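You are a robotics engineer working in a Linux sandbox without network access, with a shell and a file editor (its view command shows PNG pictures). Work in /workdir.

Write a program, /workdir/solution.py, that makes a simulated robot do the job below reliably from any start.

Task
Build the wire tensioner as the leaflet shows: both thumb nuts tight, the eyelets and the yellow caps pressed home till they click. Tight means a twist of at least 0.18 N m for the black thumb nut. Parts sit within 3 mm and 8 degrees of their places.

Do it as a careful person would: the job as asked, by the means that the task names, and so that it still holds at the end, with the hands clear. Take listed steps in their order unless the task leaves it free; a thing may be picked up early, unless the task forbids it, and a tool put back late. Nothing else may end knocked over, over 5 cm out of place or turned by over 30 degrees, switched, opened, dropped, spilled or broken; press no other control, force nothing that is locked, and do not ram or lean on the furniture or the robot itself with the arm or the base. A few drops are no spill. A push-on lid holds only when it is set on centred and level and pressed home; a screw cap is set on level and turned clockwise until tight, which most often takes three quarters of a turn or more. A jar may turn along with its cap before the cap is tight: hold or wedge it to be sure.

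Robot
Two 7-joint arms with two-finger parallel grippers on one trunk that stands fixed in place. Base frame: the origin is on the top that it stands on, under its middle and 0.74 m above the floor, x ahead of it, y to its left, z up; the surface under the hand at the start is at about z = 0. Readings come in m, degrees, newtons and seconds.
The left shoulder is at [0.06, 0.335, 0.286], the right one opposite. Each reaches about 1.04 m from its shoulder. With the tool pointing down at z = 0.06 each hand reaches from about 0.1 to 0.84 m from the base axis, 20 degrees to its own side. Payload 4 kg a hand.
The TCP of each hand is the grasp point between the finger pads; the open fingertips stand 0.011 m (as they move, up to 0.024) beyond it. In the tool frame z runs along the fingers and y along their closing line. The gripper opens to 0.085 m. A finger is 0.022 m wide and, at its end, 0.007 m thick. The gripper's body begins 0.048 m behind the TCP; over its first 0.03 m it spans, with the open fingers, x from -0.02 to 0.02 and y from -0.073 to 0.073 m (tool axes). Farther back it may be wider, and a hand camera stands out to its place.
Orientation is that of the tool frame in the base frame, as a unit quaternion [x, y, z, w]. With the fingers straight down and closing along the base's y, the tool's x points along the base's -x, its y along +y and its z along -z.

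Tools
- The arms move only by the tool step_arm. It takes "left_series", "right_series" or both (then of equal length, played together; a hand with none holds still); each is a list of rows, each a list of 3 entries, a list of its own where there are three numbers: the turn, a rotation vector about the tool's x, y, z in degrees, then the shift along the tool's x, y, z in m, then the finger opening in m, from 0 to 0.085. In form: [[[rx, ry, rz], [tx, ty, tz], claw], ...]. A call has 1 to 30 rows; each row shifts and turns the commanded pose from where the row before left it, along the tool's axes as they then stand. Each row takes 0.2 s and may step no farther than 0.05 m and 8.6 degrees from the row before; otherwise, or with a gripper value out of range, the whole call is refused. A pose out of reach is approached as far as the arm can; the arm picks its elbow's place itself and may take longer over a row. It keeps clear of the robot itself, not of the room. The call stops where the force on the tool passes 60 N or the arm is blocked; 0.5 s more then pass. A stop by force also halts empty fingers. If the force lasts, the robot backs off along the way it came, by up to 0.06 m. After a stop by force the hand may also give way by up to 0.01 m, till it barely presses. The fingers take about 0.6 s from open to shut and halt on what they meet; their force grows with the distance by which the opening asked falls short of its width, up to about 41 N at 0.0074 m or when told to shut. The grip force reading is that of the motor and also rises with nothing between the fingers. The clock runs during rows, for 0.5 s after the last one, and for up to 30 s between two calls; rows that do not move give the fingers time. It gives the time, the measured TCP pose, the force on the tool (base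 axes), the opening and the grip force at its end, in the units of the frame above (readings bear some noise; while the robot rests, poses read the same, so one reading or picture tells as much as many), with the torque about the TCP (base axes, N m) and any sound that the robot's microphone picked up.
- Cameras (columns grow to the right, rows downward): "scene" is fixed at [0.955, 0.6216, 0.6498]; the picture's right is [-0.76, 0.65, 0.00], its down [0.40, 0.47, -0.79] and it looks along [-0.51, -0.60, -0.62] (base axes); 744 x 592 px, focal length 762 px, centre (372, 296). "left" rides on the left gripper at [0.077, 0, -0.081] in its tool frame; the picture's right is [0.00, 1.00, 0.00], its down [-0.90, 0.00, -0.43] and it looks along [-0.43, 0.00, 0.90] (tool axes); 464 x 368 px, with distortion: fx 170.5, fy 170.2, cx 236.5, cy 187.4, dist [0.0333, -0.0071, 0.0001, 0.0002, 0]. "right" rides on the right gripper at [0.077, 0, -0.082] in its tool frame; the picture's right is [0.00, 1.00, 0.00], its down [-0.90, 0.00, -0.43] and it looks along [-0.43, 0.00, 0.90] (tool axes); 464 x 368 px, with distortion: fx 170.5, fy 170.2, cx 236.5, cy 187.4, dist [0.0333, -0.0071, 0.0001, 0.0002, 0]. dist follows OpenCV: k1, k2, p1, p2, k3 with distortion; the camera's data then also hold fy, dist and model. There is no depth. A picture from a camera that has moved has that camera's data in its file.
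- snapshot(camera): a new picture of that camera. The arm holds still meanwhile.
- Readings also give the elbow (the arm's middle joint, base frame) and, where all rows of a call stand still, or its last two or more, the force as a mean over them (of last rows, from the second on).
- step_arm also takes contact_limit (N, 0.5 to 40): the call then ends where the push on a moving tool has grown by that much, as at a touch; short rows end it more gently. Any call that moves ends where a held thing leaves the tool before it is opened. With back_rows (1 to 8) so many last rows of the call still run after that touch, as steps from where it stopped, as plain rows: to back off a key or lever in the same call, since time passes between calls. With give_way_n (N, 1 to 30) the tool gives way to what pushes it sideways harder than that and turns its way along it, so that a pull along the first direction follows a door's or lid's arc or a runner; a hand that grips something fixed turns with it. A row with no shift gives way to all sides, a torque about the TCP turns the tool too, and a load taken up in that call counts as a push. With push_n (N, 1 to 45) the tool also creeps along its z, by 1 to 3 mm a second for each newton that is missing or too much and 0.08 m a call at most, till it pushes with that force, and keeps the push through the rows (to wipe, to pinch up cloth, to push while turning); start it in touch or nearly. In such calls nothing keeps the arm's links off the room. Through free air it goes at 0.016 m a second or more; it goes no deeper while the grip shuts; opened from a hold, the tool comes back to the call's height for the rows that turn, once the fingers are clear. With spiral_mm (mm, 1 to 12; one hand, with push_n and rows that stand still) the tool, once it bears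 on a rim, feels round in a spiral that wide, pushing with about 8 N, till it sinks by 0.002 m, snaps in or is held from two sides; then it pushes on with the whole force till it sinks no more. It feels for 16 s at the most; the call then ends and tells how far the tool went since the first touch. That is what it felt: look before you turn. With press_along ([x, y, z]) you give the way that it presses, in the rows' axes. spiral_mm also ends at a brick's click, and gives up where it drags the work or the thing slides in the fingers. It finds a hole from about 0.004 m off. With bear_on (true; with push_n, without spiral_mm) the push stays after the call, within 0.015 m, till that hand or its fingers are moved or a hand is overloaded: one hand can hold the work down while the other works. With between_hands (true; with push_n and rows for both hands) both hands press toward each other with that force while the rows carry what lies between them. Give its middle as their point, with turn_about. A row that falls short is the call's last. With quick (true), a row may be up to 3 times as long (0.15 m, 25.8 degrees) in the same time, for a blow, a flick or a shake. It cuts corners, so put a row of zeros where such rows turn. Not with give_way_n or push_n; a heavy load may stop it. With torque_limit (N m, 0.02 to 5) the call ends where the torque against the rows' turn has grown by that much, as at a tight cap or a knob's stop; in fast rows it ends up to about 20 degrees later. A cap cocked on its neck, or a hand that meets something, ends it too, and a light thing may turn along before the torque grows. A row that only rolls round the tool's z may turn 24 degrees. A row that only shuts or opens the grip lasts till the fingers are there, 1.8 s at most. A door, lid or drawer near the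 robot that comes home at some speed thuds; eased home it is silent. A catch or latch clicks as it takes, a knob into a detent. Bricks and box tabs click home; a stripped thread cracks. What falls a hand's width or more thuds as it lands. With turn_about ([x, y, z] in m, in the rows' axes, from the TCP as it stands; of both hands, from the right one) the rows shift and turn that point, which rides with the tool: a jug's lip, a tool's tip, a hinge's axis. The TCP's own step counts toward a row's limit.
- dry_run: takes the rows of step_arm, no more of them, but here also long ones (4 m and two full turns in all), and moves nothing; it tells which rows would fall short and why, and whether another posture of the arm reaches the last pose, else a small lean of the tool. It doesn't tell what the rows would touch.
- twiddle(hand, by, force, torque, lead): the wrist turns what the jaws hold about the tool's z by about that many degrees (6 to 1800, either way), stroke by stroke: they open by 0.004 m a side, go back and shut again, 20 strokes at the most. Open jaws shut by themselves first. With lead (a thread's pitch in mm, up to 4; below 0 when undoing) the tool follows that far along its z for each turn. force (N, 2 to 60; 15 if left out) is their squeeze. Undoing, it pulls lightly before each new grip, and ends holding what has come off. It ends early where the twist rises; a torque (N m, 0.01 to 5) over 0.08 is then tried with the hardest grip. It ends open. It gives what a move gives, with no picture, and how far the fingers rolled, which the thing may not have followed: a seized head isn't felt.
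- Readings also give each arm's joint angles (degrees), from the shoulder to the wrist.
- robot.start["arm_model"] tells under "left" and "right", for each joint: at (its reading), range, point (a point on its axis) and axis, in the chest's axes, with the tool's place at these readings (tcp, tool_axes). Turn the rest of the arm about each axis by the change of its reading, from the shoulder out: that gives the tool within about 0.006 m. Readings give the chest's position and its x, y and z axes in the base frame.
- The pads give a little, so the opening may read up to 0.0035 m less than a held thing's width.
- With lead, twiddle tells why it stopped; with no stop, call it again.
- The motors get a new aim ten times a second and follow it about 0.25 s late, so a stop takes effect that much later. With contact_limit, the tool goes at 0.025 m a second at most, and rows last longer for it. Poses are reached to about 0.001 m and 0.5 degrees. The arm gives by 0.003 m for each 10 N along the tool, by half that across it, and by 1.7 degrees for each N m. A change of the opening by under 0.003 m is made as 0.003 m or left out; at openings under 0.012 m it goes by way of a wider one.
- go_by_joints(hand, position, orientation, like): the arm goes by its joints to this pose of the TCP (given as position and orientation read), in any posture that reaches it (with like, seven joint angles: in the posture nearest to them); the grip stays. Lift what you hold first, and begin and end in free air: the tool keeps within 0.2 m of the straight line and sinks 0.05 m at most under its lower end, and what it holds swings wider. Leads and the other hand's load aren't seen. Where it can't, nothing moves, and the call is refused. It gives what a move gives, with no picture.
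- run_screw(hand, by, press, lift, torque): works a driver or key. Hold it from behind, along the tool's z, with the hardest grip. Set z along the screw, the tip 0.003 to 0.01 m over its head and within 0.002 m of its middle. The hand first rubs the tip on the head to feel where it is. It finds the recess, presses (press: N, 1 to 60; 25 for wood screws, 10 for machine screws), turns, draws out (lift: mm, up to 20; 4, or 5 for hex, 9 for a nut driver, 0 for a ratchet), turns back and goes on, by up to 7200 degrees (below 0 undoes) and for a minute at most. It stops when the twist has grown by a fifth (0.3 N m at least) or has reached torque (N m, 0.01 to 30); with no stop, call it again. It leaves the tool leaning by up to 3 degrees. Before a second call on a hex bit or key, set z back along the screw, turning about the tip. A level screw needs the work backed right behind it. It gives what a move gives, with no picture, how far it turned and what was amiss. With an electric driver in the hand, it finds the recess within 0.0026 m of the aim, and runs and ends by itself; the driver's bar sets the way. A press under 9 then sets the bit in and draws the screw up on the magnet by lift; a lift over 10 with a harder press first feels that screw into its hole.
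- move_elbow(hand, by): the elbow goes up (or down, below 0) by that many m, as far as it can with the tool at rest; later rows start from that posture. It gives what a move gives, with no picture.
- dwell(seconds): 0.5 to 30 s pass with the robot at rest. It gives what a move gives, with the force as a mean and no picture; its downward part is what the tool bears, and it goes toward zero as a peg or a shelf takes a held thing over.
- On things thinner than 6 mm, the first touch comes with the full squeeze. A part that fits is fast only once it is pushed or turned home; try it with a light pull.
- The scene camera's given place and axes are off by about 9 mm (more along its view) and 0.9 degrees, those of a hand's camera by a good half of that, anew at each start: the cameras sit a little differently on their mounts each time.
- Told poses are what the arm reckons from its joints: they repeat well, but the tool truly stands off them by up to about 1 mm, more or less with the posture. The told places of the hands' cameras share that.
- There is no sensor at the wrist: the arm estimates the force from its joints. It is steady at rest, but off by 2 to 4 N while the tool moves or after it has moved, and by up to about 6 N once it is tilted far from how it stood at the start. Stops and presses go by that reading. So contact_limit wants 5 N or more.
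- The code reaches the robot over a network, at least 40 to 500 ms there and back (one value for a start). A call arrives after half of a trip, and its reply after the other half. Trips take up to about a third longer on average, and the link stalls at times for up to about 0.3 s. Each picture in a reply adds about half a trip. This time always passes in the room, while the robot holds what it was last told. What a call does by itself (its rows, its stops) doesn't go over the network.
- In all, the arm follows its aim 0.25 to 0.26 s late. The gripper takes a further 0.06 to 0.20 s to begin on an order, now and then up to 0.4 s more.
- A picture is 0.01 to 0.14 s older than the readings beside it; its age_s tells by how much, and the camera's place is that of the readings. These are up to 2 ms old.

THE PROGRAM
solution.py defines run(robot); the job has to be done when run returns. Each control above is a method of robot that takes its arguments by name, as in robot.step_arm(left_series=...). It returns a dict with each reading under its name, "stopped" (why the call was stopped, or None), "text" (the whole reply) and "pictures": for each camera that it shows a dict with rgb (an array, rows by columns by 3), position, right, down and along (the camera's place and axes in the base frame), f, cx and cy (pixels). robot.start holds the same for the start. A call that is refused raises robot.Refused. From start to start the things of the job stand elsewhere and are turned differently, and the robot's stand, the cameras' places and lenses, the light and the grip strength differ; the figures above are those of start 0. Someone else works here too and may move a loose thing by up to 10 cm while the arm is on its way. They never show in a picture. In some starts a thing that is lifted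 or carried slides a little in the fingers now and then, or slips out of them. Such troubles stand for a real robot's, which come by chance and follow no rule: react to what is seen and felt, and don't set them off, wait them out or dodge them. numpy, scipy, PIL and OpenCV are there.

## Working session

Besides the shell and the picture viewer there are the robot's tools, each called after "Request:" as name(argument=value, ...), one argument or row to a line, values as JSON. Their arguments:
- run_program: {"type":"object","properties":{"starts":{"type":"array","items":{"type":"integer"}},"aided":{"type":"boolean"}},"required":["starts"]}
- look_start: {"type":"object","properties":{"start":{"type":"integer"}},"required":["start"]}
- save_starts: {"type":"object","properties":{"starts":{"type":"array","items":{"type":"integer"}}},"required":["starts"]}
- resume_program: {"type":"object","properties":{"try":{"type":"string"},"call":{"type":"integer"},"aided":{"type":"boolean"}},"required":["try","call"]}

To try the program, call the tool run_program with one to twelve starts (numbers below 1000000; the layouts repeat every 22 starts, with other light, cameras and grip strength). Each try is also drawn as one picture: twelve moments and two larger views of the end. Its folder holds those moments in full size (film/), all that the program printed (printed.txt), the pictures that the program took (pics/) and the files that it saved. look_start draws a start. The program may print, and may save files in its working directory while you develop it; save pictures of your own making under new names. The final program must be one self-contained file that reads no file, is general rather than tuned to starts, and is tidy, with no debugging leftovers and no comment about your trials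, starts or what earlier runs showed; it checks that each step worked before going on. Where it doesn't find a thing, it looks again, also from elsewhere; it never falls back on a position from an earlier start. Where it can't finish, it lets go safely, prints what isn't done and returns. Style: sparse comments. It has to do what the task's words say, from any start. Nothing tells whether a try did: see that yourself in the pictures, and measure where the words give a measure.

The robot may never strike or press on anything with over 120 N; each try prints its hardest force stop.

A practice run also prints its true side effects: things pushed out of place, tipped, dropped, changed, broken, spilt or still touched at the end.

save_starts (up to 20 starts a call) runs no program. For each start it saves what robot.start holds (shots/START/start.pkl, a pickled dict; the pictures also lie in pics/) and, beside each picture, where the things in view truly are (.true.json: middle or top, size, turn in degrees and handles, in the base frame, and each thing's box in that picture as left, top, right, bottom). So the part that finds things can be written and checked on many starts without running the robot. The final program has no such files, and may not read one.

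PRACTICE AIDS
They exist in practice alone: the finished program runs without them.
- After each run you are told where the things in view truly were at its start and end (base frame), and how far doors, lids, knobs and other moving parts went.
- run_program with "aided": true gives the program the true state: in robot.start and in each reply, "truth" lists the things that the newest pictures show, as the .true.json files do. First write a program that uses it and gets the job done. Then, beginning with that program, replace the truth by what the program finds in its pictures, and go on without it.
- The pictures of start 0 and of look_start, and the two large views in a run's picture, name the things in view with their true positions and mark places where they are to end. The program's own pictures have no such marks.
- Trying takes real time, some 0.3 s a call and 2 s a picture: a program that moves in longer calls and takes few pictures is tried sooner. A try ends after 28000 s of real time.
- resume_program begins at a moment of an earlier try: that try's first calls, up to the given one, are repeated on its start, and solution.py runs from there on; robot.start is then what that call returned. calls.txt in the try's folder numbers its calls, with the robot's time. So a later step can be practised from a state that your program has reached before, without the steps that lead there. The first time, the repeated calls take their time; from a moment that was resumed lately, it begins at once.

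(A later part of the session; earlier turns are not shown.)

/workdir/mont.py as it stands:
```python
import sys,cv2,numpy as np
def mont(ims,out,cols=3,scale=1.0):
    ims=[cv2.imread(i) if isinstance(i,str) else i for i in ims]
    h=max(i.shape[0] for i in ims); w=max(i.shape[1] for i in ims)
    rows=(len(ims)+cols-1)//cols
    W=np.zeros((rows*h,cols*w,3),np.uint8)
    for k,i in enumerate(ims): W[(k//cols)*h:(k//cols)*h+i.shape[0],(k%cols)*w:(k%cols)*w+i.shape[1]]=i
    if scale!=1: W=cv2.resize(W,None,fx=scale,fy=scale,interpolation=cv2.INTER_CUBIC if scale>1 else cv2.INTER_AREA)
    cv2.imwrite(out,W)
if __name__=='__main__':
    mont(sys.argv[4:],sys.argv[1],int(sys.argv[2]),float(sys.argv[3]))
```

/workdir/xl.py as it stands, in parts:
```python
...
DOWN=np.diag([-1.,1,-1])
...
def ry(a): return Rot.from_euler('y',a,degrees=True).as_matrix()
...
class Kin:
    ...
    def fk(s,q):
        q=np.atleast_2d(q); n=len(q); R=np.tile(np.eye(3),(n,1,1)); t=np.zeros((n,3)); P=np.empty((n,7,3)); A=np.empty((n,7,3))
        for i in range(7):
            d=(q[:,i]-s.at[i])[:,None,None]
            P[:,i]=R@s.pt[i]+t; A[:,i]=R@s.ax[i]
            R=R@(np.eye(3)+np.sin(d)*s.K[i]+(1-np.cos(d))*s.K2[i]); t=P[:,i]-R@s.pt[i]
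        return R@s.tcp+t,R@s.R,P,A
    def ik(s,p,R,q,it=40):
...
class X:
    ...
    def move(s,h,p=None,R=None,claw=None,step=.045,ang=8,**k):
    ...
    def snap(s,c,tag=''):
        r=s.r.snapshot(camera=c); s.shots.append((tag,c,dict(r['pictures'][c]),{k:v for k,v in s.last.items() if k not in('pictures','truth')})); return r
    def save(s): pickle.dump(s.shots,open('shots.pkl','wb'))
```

```bash
cd /workdir; head -30 runs/005_start11/printed.txt | cut -c1-330; cat > ld.py <<'E'
import pickle,cv2,numpy as np
from mont import mont
def shots(run,tag=None): return [s for s in pickle.load(open(f'runs/{run}/shots.pkl','rb')) if tag is None or s[0]==tag]
def bgr(s): return np.ascontiguousarray(s[2]['rgb'][...,::-1])
E
python3 -c "
from ld import *
mont([cv2.rotate(bgr(s),cv2.ROTATE_90_COUNTERCLOCKWISE) for s in shots('005_start11','leaf')],'v/a.png',3,1.6)"
```

```text
go left [0.3504 0.3501 0.2999] err [ 0.4  0.1 -0.1] [-0.3 -0.1 -0.2] F [-0.5, 0.6, 1.2] op 0.0851 0.1 J [-76.4, 29.5, -103.4, 107.6, 28.8, 80.8, 146.5] t 2.4 
   like [ -77.2   27.6 -102.1  107.6   27.4   79.9  148.4]
go right [ 0.3067 -0.2708  0.0772] err [0.8 0.6 0.8] [ 0. -0. -0.] F [1.7, -0.3, -0.1] op 0.0851 0.0 J [28.4, 51.8, -4.9, 101.4, 17.9, 78.9, 117.3] t 5.3 
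   like [ 30.   51.7  -2.5 101.6  16.7  78.1 118.8]
go right [ 0.4063 -0.2799  0.0788] err [0.9 2.1 2.4] [-0.4  0.1 -0.3] F [-0.6, 5.2, 4.5] op 0.086 1.8 J [25.8, 57.8, 0.6, 82.6, 19.4, 89.1, 127.6] t 7.0 
   like [ 24.5  57.7  -1.3  83.3  20.6  88.6 126.8]
go right [ 0.5154 -0.288   0.0807] err [0.6 5.7 4.3] [-0.6 -0.2 -0.1] F [-1.8, 9.8, 6.6] op 0.0845 0.1 J [21.5, 68.1, 1.6, 55.4, 23.3, 103.3, 137.6] t 9.1 
   like [ 20.6  67.9   1.   56.4  23.6 102.2 137.8]
go right [ 0.5055 -0.3846  0.2081] err [0.5 0.4 0.6] [ 0.1 -0.3  0.3] F [2.5, 1.1, -0.5] op 0.0851 0.3 J [13.5, 52.4, 2.0, 64.7, 29.5, 105.0, 147.8] t 10.7 
   like [ 13.2  52.6   1.6  64.5  29.7 105.3 147.5]
go right [ 0.3002 -0.3214  0.1512] err [-0.3  1.3  1.1] [-0.1  0.  -0. ] F [3.8, 3.2, 2.3] op 0.0856 1.8 J [27.9, 40.3, 2.2, 107.1, 18.4, 82.1, 125.9] t 13.5 
   like [ 27.9  40.4   2.4 107.3  18.5  81.8 126.1]
go right [ 0.2962 -0.3681  0.2161] err [0.6 0.3 0.4] [-0.3 -0.1 -0. ] F [0.5, 0.9, 1.3] op 0.0851 0.4 J [23.2, 31.0, 3.0, 109.0, 22.5, 87.8, 131.5] t 15.6 
   like [ 23.7  30.9   3.8 109.2  22.3  87.5 132.2]
go right [ 0.3004 -0.1196  0.3003] err [0.4 0.4 0.3] [0. 0. 0.] F [0.6, -1.8, 0.2] op 0.0851 0.1 J [26.3, 3.3, -15.5, 104.7, 0.9, 72.2, 137.9] t 17.8 
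   like [ 23.7   3.3 -18.2 104.7   1.1  72.1 137.8]
go right [ 0.2869 -0.3299  0.3919] err [36.9 70.1 -8.1] [-3.4 -2.9 -0.2] F [1.2, -1.1, 0.7] op 0.0851 0.0 J [36.9, -16.2, 21.5, 103.4, 10.0, 89.9, 163.8] t 20.3 ['the right upper arm leant on something, up to 28 N', 'stops so far: 1', 'stopped (right hand): the arm was blocked (upper arm on something outside); the commanded pose
   like [ 41.2 -23.5  35.2 103.   13.4  96.4 173.3]
go left [0.4494 0.0603 0.1195] err [-0.6  0.3 -0.5] [ 0.  -0.2  0. ] F [-1.9, 0.1, 0.9] op 0.0851 0.1 J [8.3, 55.6, -40.7, 71.4, 17.0, 82.2, 134.4] t 24.9 ['stops so far: 1']
   like [  8.8  55.4 -39.3  71.1  15.9  82.4 135.3]
go left [0.4497 0.0601 0.1199] err [-0.3  0.1 -0.1] [-0.1  0.1  0.1] F [-1.0, -1.3, 0.5] op 0.0851 0.1 J [6.8, 32.7, -17.9, 109.7, -26.2, 32.2, 90.0] t 28.3 ['stops so far: 1']
   like [  7.4  32.6 -17.1 109.7 -27.1  32.4  91. ]
go left [0.4499 0.0602 0.1194] err [-0.1  0.2 -0.6] [ 0.1  0.2 -0. ] F [0.2, 1.8, 0.7] op 0.0851 0.1 J [33.5, 48.3, -22.9, 78.3, -147.6, -79.8, 25.1] t 36.7 ['stops so far: 1']
   like [  35.    47.6  -19.9   78.6 -149.5  -78.8   26.5]
go left [0.4498 0.06   0.12  ] err [-0.2  0.   0. ] [ 0.1 -0.1  0.2] F [0.6, 0.9, 0.6] op 0.0851 0.1 J [29.2, 30.0, -23.2, 117.1, -116.5, -33.7, 77.7] t 40.2 ['stops so far: 1']
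   like [  30.6   29.6  -21.   117.1 -118.   -32.5   79.3]
go left [0.5701 0.0703 0.0801] err [0.1 0.3 0.1] [ 0.1 -0.1  0.1] F [-0.7, 0.6, 0.7] op 0.0851 0.1 J [19.7, 49.1, -13.8, 75.9, -167.2, -56.5, -36.1] t 46.9 ['stops so far: 1']
   like [  22.8   48.5   -7.9   76.1 -172.9  -55.9  -32. ]
go left [0.5698 0.0701 0.0804] err [-0.2  0.1  0.4] [-0.   0.2 -0.1] F [-0.5, 0.5, -0.1] op 0.0851 0.1 J [18.5, 49.5, -16.2, 75.7, -165.5, -56.9, 52.9] t 52.3 ['stops so far: 1']
   like [  19.8   49.1  -13.6   75.9 -167.6  -56.4   54.3]
```

View /workdir/v/a.png

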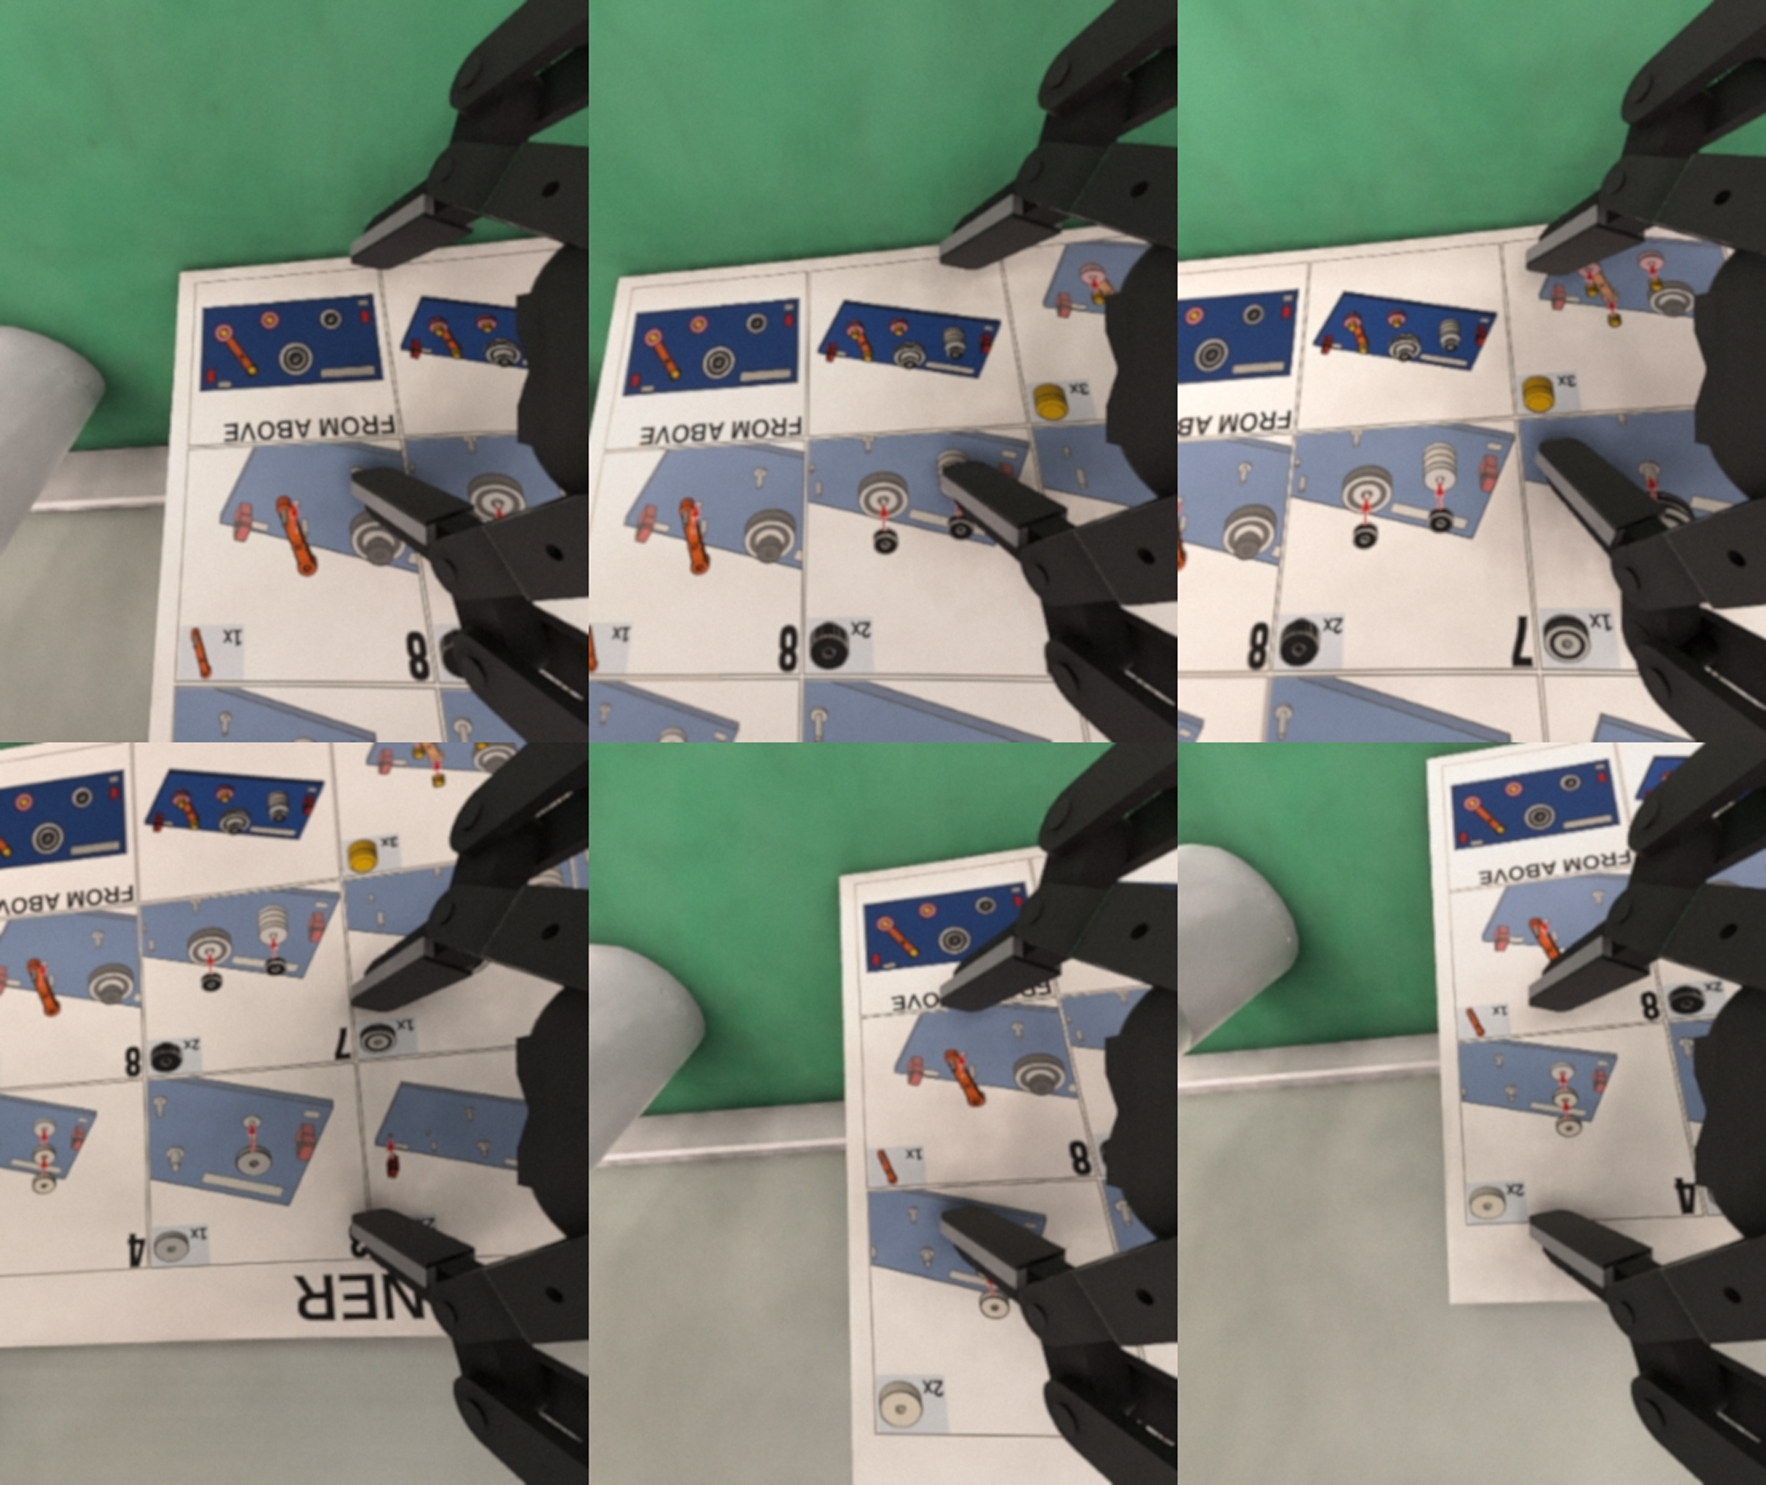

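```bash
cd /workdir; python3 -c "
from ld import *
S=shots('005_start11','plate'); print(len(S))
mont([bgr(S[i])[:280] for i in (1,4,7,9,12,13,14)]+[bgr(shots('005_start11','mast')[0])[:280]],'v/a.png',2,1.8)"
```

```text
15
```

View /workdir/v/a.png

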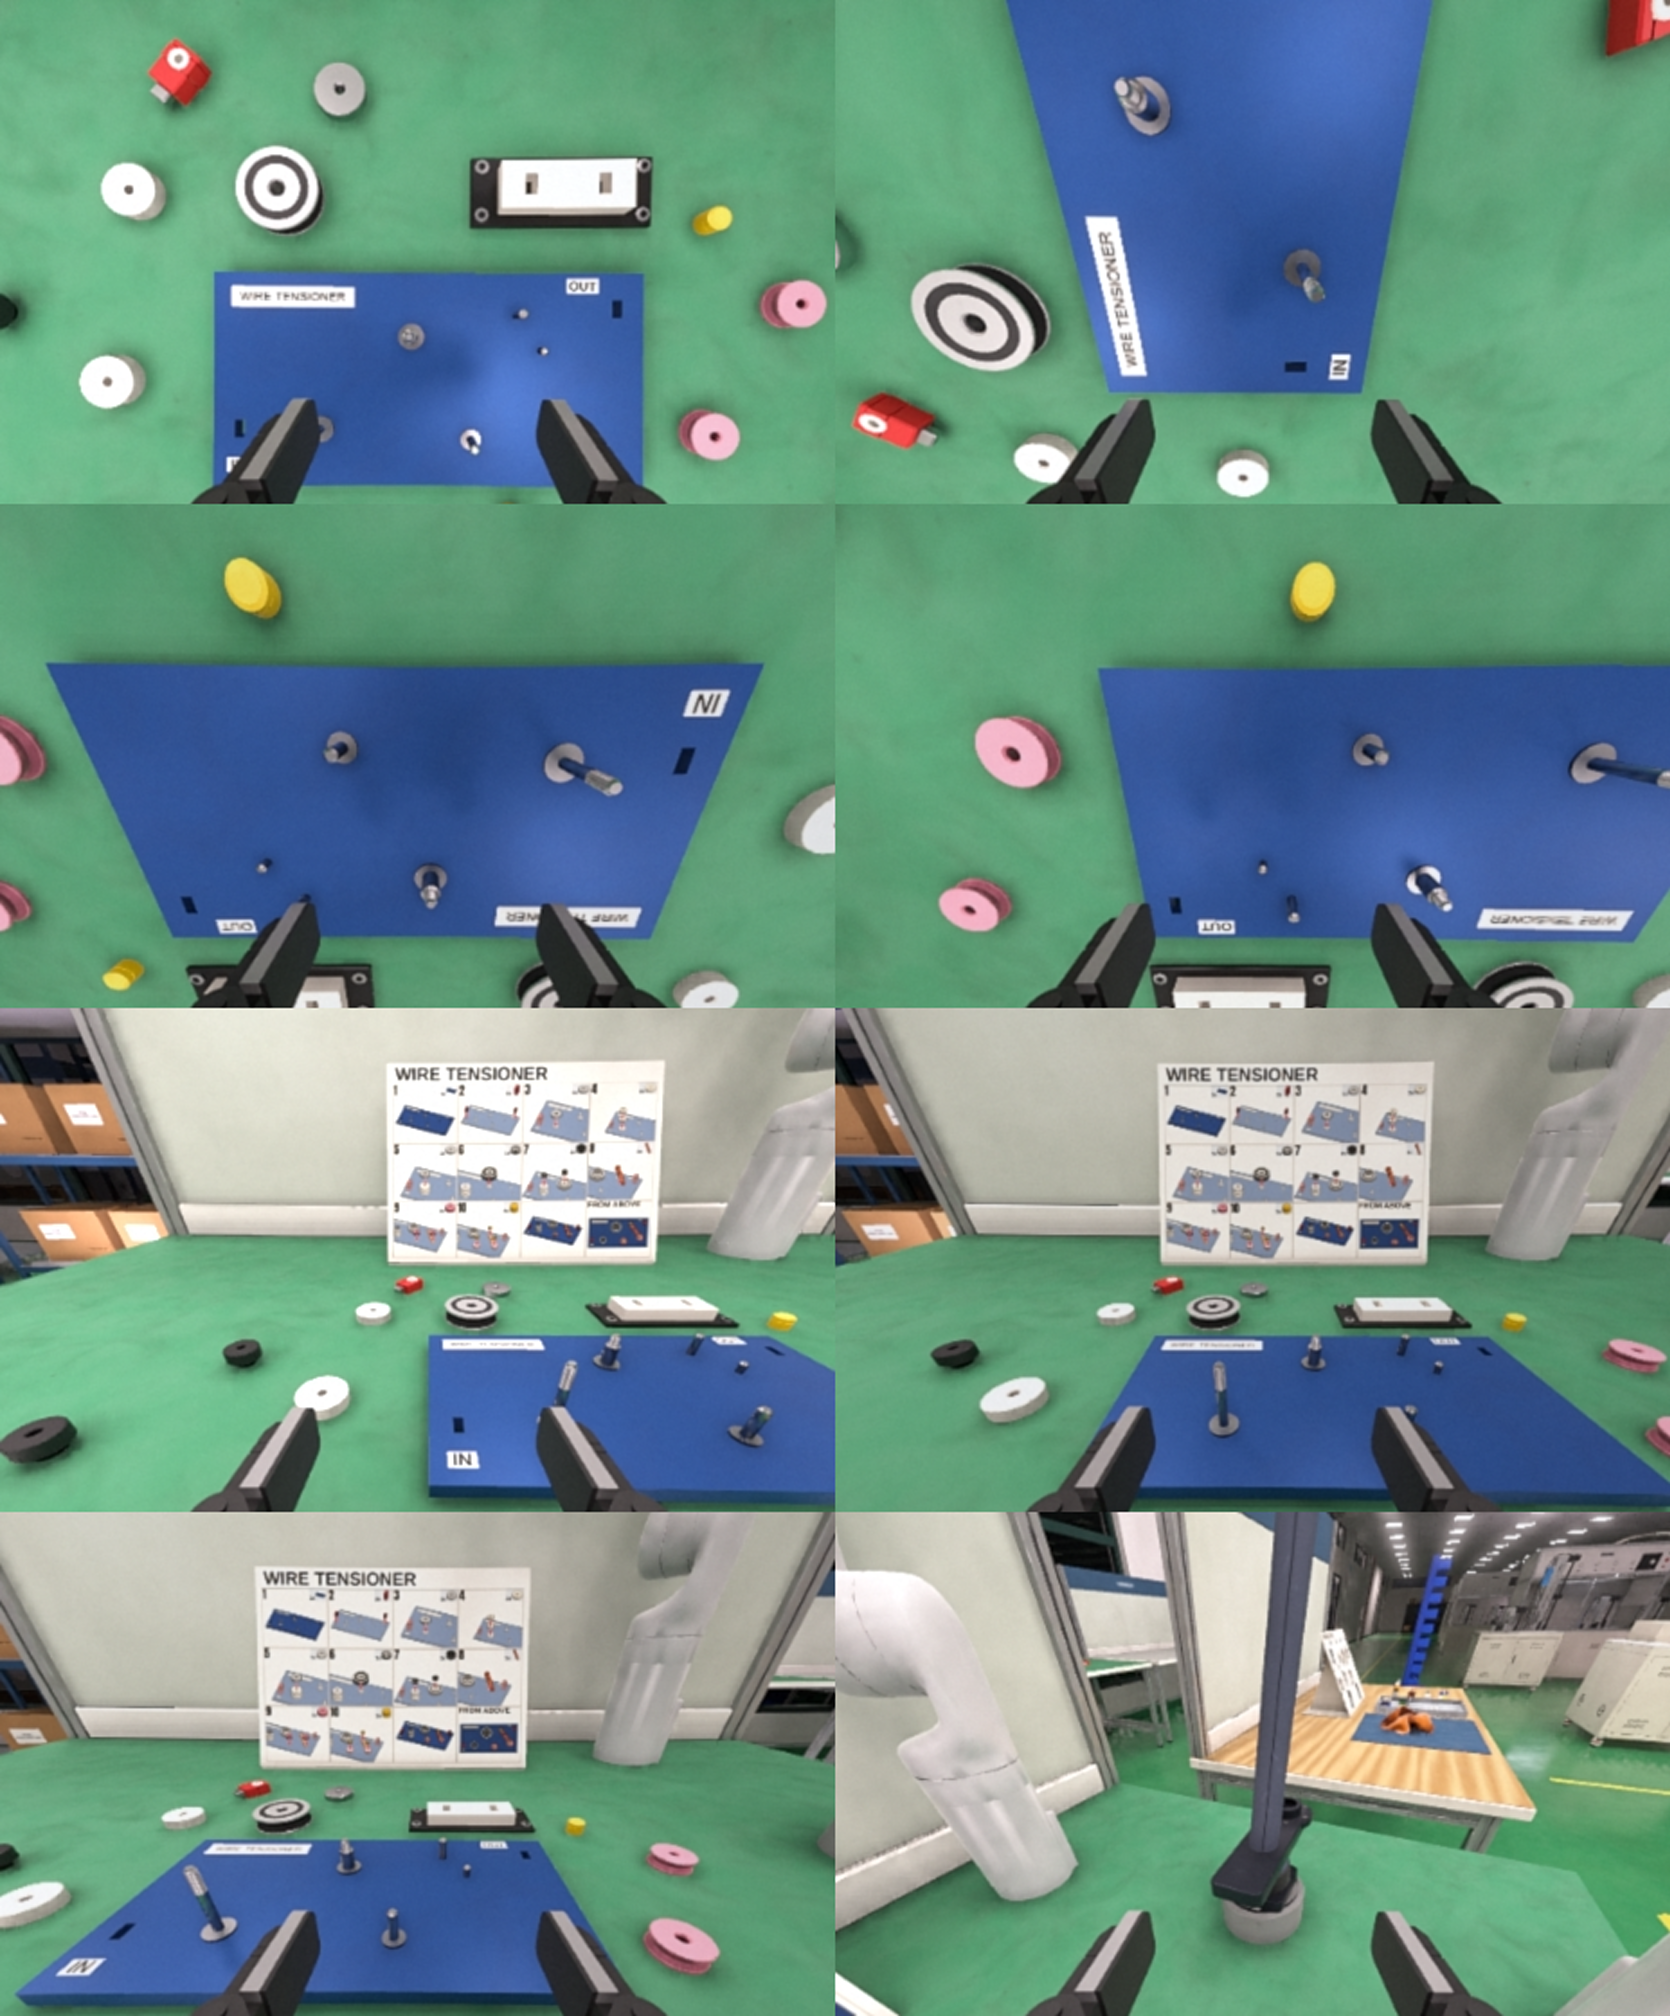

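```bash
cd /workdir; cat > vis0.py <<'E'
import numpy as np, cv2
from scipy.spatial.transform import Rotation as Rot
from scipy.optimize import least_squares
from scipy.ndimage import map_coordinates
def rz(a): return Rot.from_euler('z',a,degrees=True).as_matrix()
class View:
    def __init__(s,pic,cal=None):
        s.rgb=np.asarray(pic['rgb']); s.im=s.rgb.astype(np.float32)
        s.R0=Rot.from_matrix(np.array([pic['right'],pic['down'],pic['along']]).T).as_matrix(); s.t0=np.array(pic['position'])
        s.f0=np.array([pic['f'],pic.get('fy',pic['f'])]); s.c0=np.array([pic['cx'],pic['cy']]); s.k0=np.array(pic.get('dist',np.zeros(5)))
        s.set(np.zeros(6) if cal is None else cal)
    def set(s,c):
        s.R=s.R0@Rot.from_rotvec(c[3:6]).as_matrix(); s.t=s.t0+s.R0@c[:3]
        s.f=s.f0*(1+(c[6] if len(c)>6 else 0)); s.c=s.c0+(c[7:9]*100 if len(c)>7 else 0); s.k=s.k0+(np.r_[c[9:11],0,0,0] if len(c)>9 else 0)
    def px(s,P):
        q=(np.asarray(P)-s.t)@s.R; z=np.maximum(q[...,2],1e-6); x=q[...,0]/z; y=q[...,1]/z; r2=x*x+y*y; k=s.k
        bad=r2>4.5; r2=np.minimum(r2,4.5); g=1+k[0]*r2+k[1]*r2*r2
        return np.where(bad[...,None],-1e4,np.stack([x*g+2*k[2]*x*y+k[3]*(r2+2*x*x),y*g+k[2]*(r2+2*y*y)+2*k[3]*x*y],-1)*s.f+s.c)
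    def ray(s,uv):
        K=np.array([[s.f[0],0,s.c[0]],[0,s.f[1],s.c[1]],[0,0,1]])
        n=cv2.undistortPoints(np.asarray(uv,float).reshape(-1,1,2),K,s.k)[:,0]
        return np.c_[n,np.ones(len(n))]@s.R.T
    def hit(s,uv,z):
        d=s.ray(uv); return s.t+d*((z-s.t[2])/d[:,2:])
def rect(cx,cy,w,h,z,step=.004):
    P=[];T=[]
    for ax,(a,b) in enumerate([(w,h),(h,w)]):
        for sg in(-1,1):
            for t in step:
                p=[0,0]; p[ax]=sg*a/2; p[1-ax]=t*b; o=[0,0,0]; o[ax]=sg
                P.append([cx+p[0],cy+p[1],z]); T.append(o)
    return np.array(P),np.array(T,float)
def circ(cx,cy,r,z,n=24):
    a=np.arange(n)*2*np.pi/n; O=np.c_[np.cos(a),np.sin(a),0*a]
    return O*r+[cx,cy,z],O
def search(v,P,O,w,reach,Tn=None):
    uv=v.px(P); T=np.cross([0,0,1.],O) if Tn is None else Tn
    t=v.px(P+T*1e-4)-uv; n=np.c_[t[:,1],-t[:,0]]; n/=np.linalg.norm(n,axis=1)[:,None]+1e-12
    n*=np.sign(((v.px(P+O*1e-4)-uv)*n).sum(1))[:,None]
    s=np.arange(-reach-1,reach+1.01,.25)
    g=(uv[:,None]+s[:,None]*n[:,None]).astype(np.float32)
    pr=cv2.remap(v.im,g[...,0],g[...,1],cv2.INTER_CUBIC)
    d=((pr[:,:-8]-pr[:,8:])*np.reshape(w,(-1,1,3))).sum(2); s=s[4:-4]
    i=d.argmax(1); j=np.clip(i,2,len(s)-3); a,b,c=[d[np.arange(len(d)),j+k] for k in(-2,0,2)]
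    off=s[j]+.25*(a-c)/np.minimum(a-2*b+c,-1e-6)
    H,W=v.im.shape[:2]
    ok=(i==j)&(uv>reach+1).all(1)&(uv<[W-reach-2,H-reach-2]).all(1)
    return uv+off[:,None]*n,n,np.where(ok,b,0)
E
cat > ba.py <<'E'
import sys,pickle
from vis0 import *; from ld import *
S=shots('005_start11','plate'); V=[View(s[2]) for s in S]
G=dict(L=.3,W=.15,H=.010,inx=-.1325,iny=-.035,outx=.132,outy=.049,sw=.006,sh=.012,ax=-.076,ay=-.035,ar=.009,bx=-.0125,by=.03,br=.009,cx=.0295,cy=-.043,cr=.007,wz=.011,
 l1x=-.095,l1y=.058,l1w=.086,l1h=.015,l2x=-.131,l2y=-.06,l2w=.014,l2h=.011,l3x=.107,l3y=.065,l3w=.022,l3h=.011)
names=list(G); g0=np.array(list(G.values()))
def model(g):
    g=dict(zip(names,g)); out=[]; s5=np.linspace(-.3,.3,4)
    out.append(rect(0,0,g['L'],g['W'],g['H'],np.linspace(-.48,.48,30))+([0,-1,1],'edge'))
    for k in('in','out'): out.append(rect(g[k+'x'],g[k+'y'],g['sw'],g['sh'],g['H'],s5)+([0,-.4,-1],'slot'))
    for k in'abc': out.append(circ(g[k+'x'],g[k+'y'],g[k+'r'],g['wz'])+([1,.3,0],'wash'))
    for k in('l1','l2','l3'): out.append(rect(g[k+'x'],g[k+'y'],g[k+'w'],g[k+'h'],g['H'],s5)+([.6,.4,0],'lab'))
    return np.vstack([o[0] for o in out]),np.vstack([o[1] for o in out]),np.vstack([np.tile(o[2],(len(o[0]),1)) for o in out]),np.concatenate([[o[3]]*len(o[0]) for o in out])
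NC=int(sys.argv[1])
x=np.r_[np.zeros(NC),.45,.055,np.pi,0,np.zeros(4),g0]
def world(x):
    P,O,w,k=model(x[NC+8:]); R=rz(np.degrees(x[NC+2])); return P@R.T+[x[NC],x[NC+1],0],O@R.T,w,k
kinds=['edge','slot','wash','lab']
for it,reach in enumerate([9,6,4,3,2,2,2]):
    P,O,w,k=world(x); obs=[]; ki=np.array([kinds.index(a) for a in k])
    for v in V:
        v.set(x[:NC]); e,n,st=search(v,P,O,w,reach)
        ok=(st>25)&~((k=='edge')&(((v.t-P)*O).sum(1)>-.003))
        if it<2: ok&=k=='edge'
        obs.append((ok,e[ok],n[ok]))
    def res(x,split=False):
        P=world(x)[0]; r=[]
        for v,(ok,e,n) in zip(V,obs):
            v.set(x[:NC]); r.append(((v.px(P[ok])-e)*n).sum(1)+x[NC+4:NC+8][ki[ok]])
        if split: return r
        return np.concatenate(r+[(x[NC+8:]-g0)*np.r_[1e4,1e4,[100]*(len(g0)-2)],x[NC+3:NC+8]*.3,x[6:NC]*(1e4 if it<3 else 1)])
    x=least_squares(res,x,loss='cauchy',f_scale=max(.25,reach/6-.2),x_scale=.001,max_nfev=15).x
r=res(x,True)
print('cal',(x[:3]*1e3).round(2),np.degrees(x[3:6]).round(2),x[6:NC].round(4),'plate',x[NC:NC+2].round(4),np.degrees(x[NC+2]).round(2),'bias',x[NC+4:NC+8].round(2))
print([(len(a),round(float(np.median(np.abs(a))),2)) for a in r])
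print({n:round(float(a*1e3),1) for n,a in zip(names,x[NC+8:])})
pickle.dump((x[:NC],x[NC:NC+3]),open('cal11.pkl','wb'))
E
python3 ba.py 11; python3 ba.py 6
```

```text
cal [-0.49 -0.67 -3.33] [ 0.19 -0.18 -0.09] [ 0.0014 -0.0037 -0.002  -0.0022  0.0011] plate [0.4493 0.0539] 179.92 bias [-0.12  0.01 -0.    0.45]
[(230, 0.11), (237, 0.16), (220, 0.09), (229, 0.12), (154, 0.11), (199, 0.11), (203, 0.13), (252, 0.11), (205, 0.12), (191, 0.16), (151, 0.18), (155, 0.14), (162, 0.15), (177, 0.17), (226, 0.12)]
{'L': 300.0, 'W': 150.2, 'H': 12.5, 'inx': -131.9, 'iny': -35.0, 'outx': 131.8, 'outy': 49.9, 'sw': 6.1, 'sh': 12.1, 'ax': -75.1, 'ay': -35.0, 'ar': 9.0, 'bx': -12.1, 'by': 30.1, 'br': 9.1, 'cx': 29.9, 'cy': -42.0, 'cr': 7.0, 'wz': 14.5, 'l1x': -95.1, 'l1y': 58.0, 'l1w': 84.5, 'l1h': 13.7, 'l2x': -132.1, 'l2y': -60.1, 'l2w': 15.7, 'l2h': 10.0, 'l3x': 108.0, 'l3y': 66.1, 'l3w': 22.0, 'l3h': 9.9}
cal [-0.19 -0.55 -3.32] [ 0.16 -0.16 -0.11] [] plate [0.4493 0.0539] 179.93 bias [-0.08  0.01  0.    0.46]
[(231, 0.09), (237, 0.16), (221, 0.09), (229, 0.15), (154, 0.11), (199, 0.1), (203, 0.11), (253, 0.13), (205, 0.13), (191, 0.14), (150, 0.19), (155, 0.13), (163, 0.18), (177, 0.16), (226, 0.13)]
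{'L': 300.0, 'W': 150.2, 'H': 12.5, 'inx': -132.0, 'iny': -35.0, 'outx': 131.8, 'outy': 50.0, 'sw': 6.1, 'sh': 12.1, 'ax': -75.1, 'ay': -35.0, 'ar': 9.1, 'bx': -12.1, 'by': 30.1, 'br': 9.1, 'cx': 29.9, 'cy': -42.0, 'cr': 7.0, 'wz': 14.6, 'l1x': -95.1, 'l1y': 58.1, 'l1w': 84.5, 'l1h': 13.7, 'l2x': -132.2, 'l2y': -60.1, 'l2w': 15.7, 'l2h': 9.9, 'l3x': 108.0, 'l3y': 66.1, 'l3w': 21.9, 'l3h': 9.9}
```

```bash
cd /workdir; cat > rect.py <<'E'
from vis0 import *; from ld import *
def plane(v,o,ex,ey,xr,yr,sc=8,tick=5):
    xs=np.arange(xr[0],xr[1],1/sc); ys=np.arange(yr[1],yr[0],-1/sc)
    P=np.array(o)+(xs[None,:,None]*np.array(ex)+ys[:,None,None]*np.array(ey))*1e-3
    g=v.px(P).astype(np.float32); im=cv2.remap(v.rgb[...,::-1].copy(),g[...,0],g[...,1],cv2.INTER_CUBIC)
    for y in range(int(np.ceil(yr[0]/tick))*tick,int(yr[1])+1,tick):
        j=int((yr[1]-y)*sc); cv2.line(im,(0,j),(14,j),(0,255,255),1); cv2.putText(im,str(y),(15,j+4),0,.4,(0,255,255),1); cv2.line(im,(im.shape[1]-14,j),(im.shape[1],j),(0,255,255),1)
    for x in range(int(np.ceil(xr[0]/tick))*tick,int(xr[1])+1,tick):
        j=int((x-xr[0])*sc); cv2.line(im,(j,0),(j,10),(0,255,255),1); cv2.putText(im,str(x),(j-6,22),0,.4,(0,255,255),1)
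    return im
E
python3 - <<'E'
from rect import *
cal,pl=pickle.load(open('cal11.pkl','rb')); S=shots('005_start11','plate'); V=[View(s[2],cal) for s in S]
R=rz(np.degrees(pl[2])); o=np.r_[pl[:2],0.0005]
ims=[]
for (x,y),vs in [((-75,-35),(13,14)),((-12,30),(13,14)),((30,-42),(12,14)),((62,46),(14,)),((78,20),(14,))]:
    c=o+R@[x*1e-3,y*1e-3,0]
    for i in vs:
        d=c-V[i].t; d[2]=0; d/=np.linalg.norm(d)
        ims.append(plane(V[i],c,np.cross(d,[0,0,1]),[0,0,1],(-13,13),(5,65),8))
a=np.hstack(ims)
b=np.hstack([plane(V[i],o+[0,0,.012],R[:,0],R[:,1],(45,97),(5,60),8) for i in(1,8,10,11)])
cv2.imwrite('v/a.png',np.vstack([a,b]))
E
```

```text
(no output)
```

View /workdir/v/a.png

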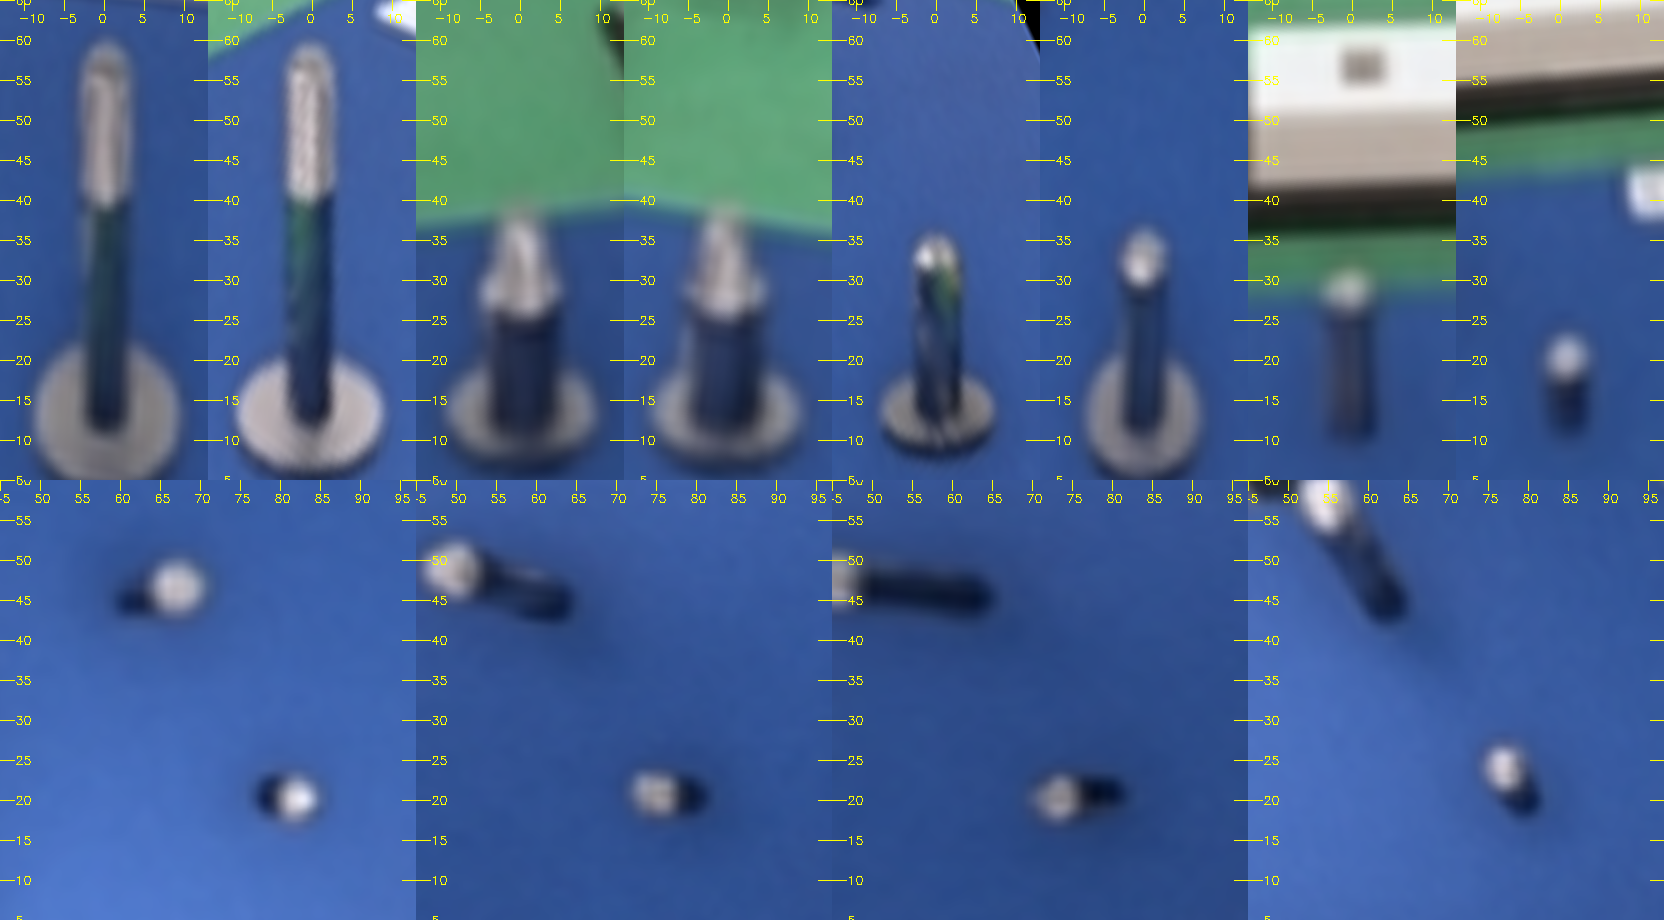

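```bash
cd /workdir; cat >> xl.py <<'E'
def best(x,h,p,R):
    k=x.kin[h]; q0=x.q(h); rng=np.random.default_rng(0)
    q,e=k.ik(np.array(p),R,np.vstack([q0,q0+rng.normal(0,.6,(80,7))]),60)
    P=k.fk(q)[2]
    c=np.abs(q-q0).sum(1)*.02-P[:,3,2]+1000*(e>1e-4)+.2*(q[:,5]<0)
    return q[c.argmin()]
def go(x,h,p,R): x.go(h,p,R,best(x,h,p,R))
def ext(w): return .024-.057+np.sqrt(.057**2-(w/2-.006)**2)
def thing(x,name,i=0): return [t for t in x.r.start['truth'] if name in t['name']][i]
E
cat > e3.py <<'E'
def run(robot):
    x=X(robot); c=robot.start['pictures']['scene']; h='left'
    al,ri,dn=c['along'],c['right'],c['down']
    def frame(z,xx):
        z=z/np.linalg.norm(z); y=np.cross(z,xx); y/=np.linalg.norm(y); return np.array([np.cross(y,z),y,z]).T
    def show(tag,views=(0,1,2)):
        for i in views:
            d,R=[(.2,frame(-al,dn)),(.33,frame(-ri,al)),(.33,frame(-ri,dn))][i]
            go(x,h,c['position']+al*d-R[:,2]*.02,R); x.snap('scene',tag)
    go(x,'right',[.3,-.2,.3],DOWN)
    go(x,h,[.5,.3,.1],DOWN)
    for w in(.085,.056,.036,.016,0):
        x.move(h,[.55,.3,.035],claw=w); x.move(h,[.55,.3,.0],contact_limit=6,step=.002)
        x.move(h,[.55,.3,.035])
    x.move(h,[.55,.3,.2])
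    show('g0',(1,2)); x.move(h,claw=.04); x.snap('scene','g0'); show('g40',(1,)); x.move(h,claw=.085); x.snap('scene','g85')
    for name,i,w in[('eyelet',0,.022),('cap',1,.016),('nut',0,.026),('pulley',0,.032),('wheel',0,.056),('arm',0,.014)]:
        t=thing(x,name,i); p=np.array(t['centre']); R=DOWN if name not in('eyelet','arm') else rz((t['yaw']+90)%180-90)@DOWN
        if name=='nut': R=DOWN@ry(-10)
        if name=='arm': R=R@ry(0); p=p+[.015,.009,0]
        p[2]=ext(w)+(.002 if name!='eyelet' else .004)
        x.move(h,claw=w+.02)
        go(x,h,p+[0,0,.1],R); x.move(h,p); x.move(h,claw=0); x.snap(h,name+'_h'); x.move(h,p+[0,0,.15])
        show(name,(0,1))
        go(x,h,p+[0,0,.12],R); x.move(h,p); x.move(h,claw=w+.02); x.move(h,p+[0,0,.12])
    x.save()
E
cat xl.py e3.py > solution.py
```

```text
(no output)
```

Request:
run_program(
  starts=[11],
  aided=true,
)

```text
start 11: the program ran to its end; ended at 177 s after 112 calls; force stops 0; side effects: none; picture: runs/006_start11/film.png
truly, at the start (base frame, m): tensioner plate middle [0.45, 0.055, 0.029], turned 180.0 degrees; steel pressure disc middle [0.514, -0.15, 0.004], turned -68.0 degrees; white wiper pad middle [0.675, 0.058, 0.005], turned -124.0 degrees; white wiper pad middle [0.66, -0.077, 0.005], turned -31.0 degrees; steel pressure disc middle [0.698, 0.207, 0.004], turned -180.0 degrees; tension wheel middle [0.554, -0.077, 0.008], turned -6.0 degrees; orange dancer arm middle [0.16, 0.168, 0.016], turned -150.0 degrees; pink guide pulley middle [0.251, 0.094, 0.006], turned -50.0 degrees; pink guide pulley middle [0.194, 0.001, 0.006], turned -73.0 degrees; black thumb nut middle [0.754, 0.009, 0.008], turned 72.0 degrees; black thumb nut middle [0.822, 0.099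, 0.008], turned -39.0 degrees; yellow retaining cap middle [0.25, -0.058, 0.007], turned -165.0 degrees; yellow retaining cap middle [0.33, 0.24, 0.007], turned 75.0 degrees; yellow retaining cap middle [0.39, 0.157, 0.007], turned -174.0 degrees; red wire eyelet middle [0.427, 0.222, 0.007], turned 111.0 degrees; red wire eyelet middle [0.627, -0.156, 0.007], turned 51.0 degrees
truly, at the end (base frame, m): tensioner plate middle [0.45, 0.055, 0.029], turned 180.0 degrees; steel pressure disc middle [0.514, -0.15, 0.004], turned -68.0 degrees; white wiper pad middle [0.675, 0.058, 0.005], turned -124.0 degrees; white wiper pad middle [0.66, -0.077, 0.005], turned -31.0 degrees; steel pressure disc middle [0.698, 0.207, 0.004], turned -180.0 degrees; tension wheel middle [0.555, -0.076, 0.008], turned -7.0 degrees; orange dancer arm middle [0.16, 0.168, 0.016], turned -150.0 degrees; pink guide pulley middle [0.251, 0.094, 0.006], turned -49.0 degrees; pink guide pulley middle [0.194, 0.001, 0.006], turned -73.0 degrees; black thumb nut middle [0.755, 0.01, 0.008], turned 73.0 degrees; black thumb nut middle [0.822, 0.099, 0.008], turned -39.0 degrees; yellow retaining cap middle [0.25, -0.058, 0.007], turned -165.0 degrees; yellow retaining cap middle [0.331, 0.24, 0.007], turned 75.0 degrees; yellow retaining cap middle [0.39, 0.157, 0.007], turned -174.0 degrees; red wire eyelet middle [0.428, 0.222, 0.007], turned 111.0 degrees; red wire eyelet middle [0.627, -0.156, 0.007], turned 51.0 degrees
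63.6, -55.8] t 140.7 
move left [ 0.5535 -0.077   0.0211] err [-0.5  0.  -0.5] [0.  0.1 0.1] F [-0.2, -0.1, 1.6] op 0.0768 0.1 J [27.6, 64.8, -29.8, 58.4, -150.0, -63.6, -55.8] t 141.7 
move left [ 0.5533 -0.0769  0.1424] err [-0.7  0.1  0.8] [0.  0.1 0. ] F [-1.3, -0.2, -0.3] op 0.0768 0.0 J [27.5, 57.2, -33.1, 51.7, -152.1, -77.5, -53.5] t 142.9 
move left [ 0.5535 -0.0774  0.1418] err [-0.5 -0.4  0.2] [0. 0. 0.] F [-1.5, 0.3, 0.1] op 0.0341 0.0 J [27.5, 57.2, -33.0, 51.7, -152.0, -77.5, -53.5] t 144.1 
go left [0.1747 0.1771 0.1263] err [-0.3  0.1  0.3] [-0.   0.1 -0.1] F [-1.3, -0.4, 1.8] op 0.0341 0.0 J [24.4, 5.6, -30.2, 144.2, -174.8, -31.1, -89.0] t 148.9 
   like [  26.7    5.5  -27.9  143.3 -173.3  -31.   -88.8]
move left [0.1754 0.176  0.1139] err [ 0.4 -1.  87.9] [ 0.1  0.1 -0.1] F [-3.1, 0.0, 1.2] op 0.0341 0.1 J [-1.5, 17.0, -64.5, 144.7, -149.9, -31.5, -118.2] t 150.7 ['left hand out of reach, approached as far as the arm can: row 1 (row 1: joint 4 at its end (1 is at the shoulder); short by 0.021 m and 0.0 degrees)']
move left [0.1754 0.176  0.1139] err [ 0.4 -1.  87.9] [ 0.1  0.1 -0.1] F [-3.0, 0.0, 1.2] op 0.0 30.0 J [-1.5, 17.0, -64.5, 144.7, -149.9, -31.5, -118.2] t 151.9 
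move left [0.1753 0.1773 0.264 ] err [ 0.3  0.3 88. ] [-0.   0.1 -0.1] F [-1.7, 0.4, -0.2] op 0.0 29.4 J [-51.9, 25.0, -127.3, 125.1, -159.3, -71.8, -114.8] t 154.1 
REFUSED it found no way there; nothing moved
go left [0.8451 0.4452 0.4242] err [-0.  -0.2 -0.1] [-0.3 -0.   0.1] F [0.3, -0.4, 1.4] op 0.0 29.7 J [-26.2, 61.8, 16.2, 40.3, -105.4, 85.8, -136.0] t 163.1 
   like [ -25.2   62.    19.6   40.2 -108.1   87.  -136.5]
REFUSED it found no way there; nothing moved
move left [0.3427 0.2462 0.1243] err [167.7  69.2  98.3] [-0.3 -0.1 -0.5] F [0.2, -0.6, 1.6] op 0.0 30.1 J [-120.0, 122.6, -56.8, 144.9, 71.1, 21.1, -175.2] t 175.1 ['left hand out of reach, approached as far as the arm can: row 15 (row 15: joint 4, 7 at its end (1 is at the shoulder); short by 0.033 m and 0.0 degrees)']
move left [0.3427 0.2462 0.1243] err [167.7  69.2  98.3] [-0.3 -0.1 -0.5] F [0.2, -0.5, 1.7] op 0.0341 0.0 J [-120.0, 122.6, -56.8, 144.9, 71.1, 21.1, -175.2] t 176.3 
move left [0.3432 0.2465 0.1272] err [168.2  69.5 -18.8] [-0.1 -0.1 -0.5] F [0.0, -0.2, 0.8] op 0.0341 0.0 J [-119.3, 122.0, -57.3, 145.1, 71.2, 20.5, -175.9] t 177.1 ['left hand out of reach, approached as far as the arm can: row 1 (row 1: joint 4, 7 at its end (1 is at the shoulder); short by 0.037 m and 0.0 degrees)']
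```

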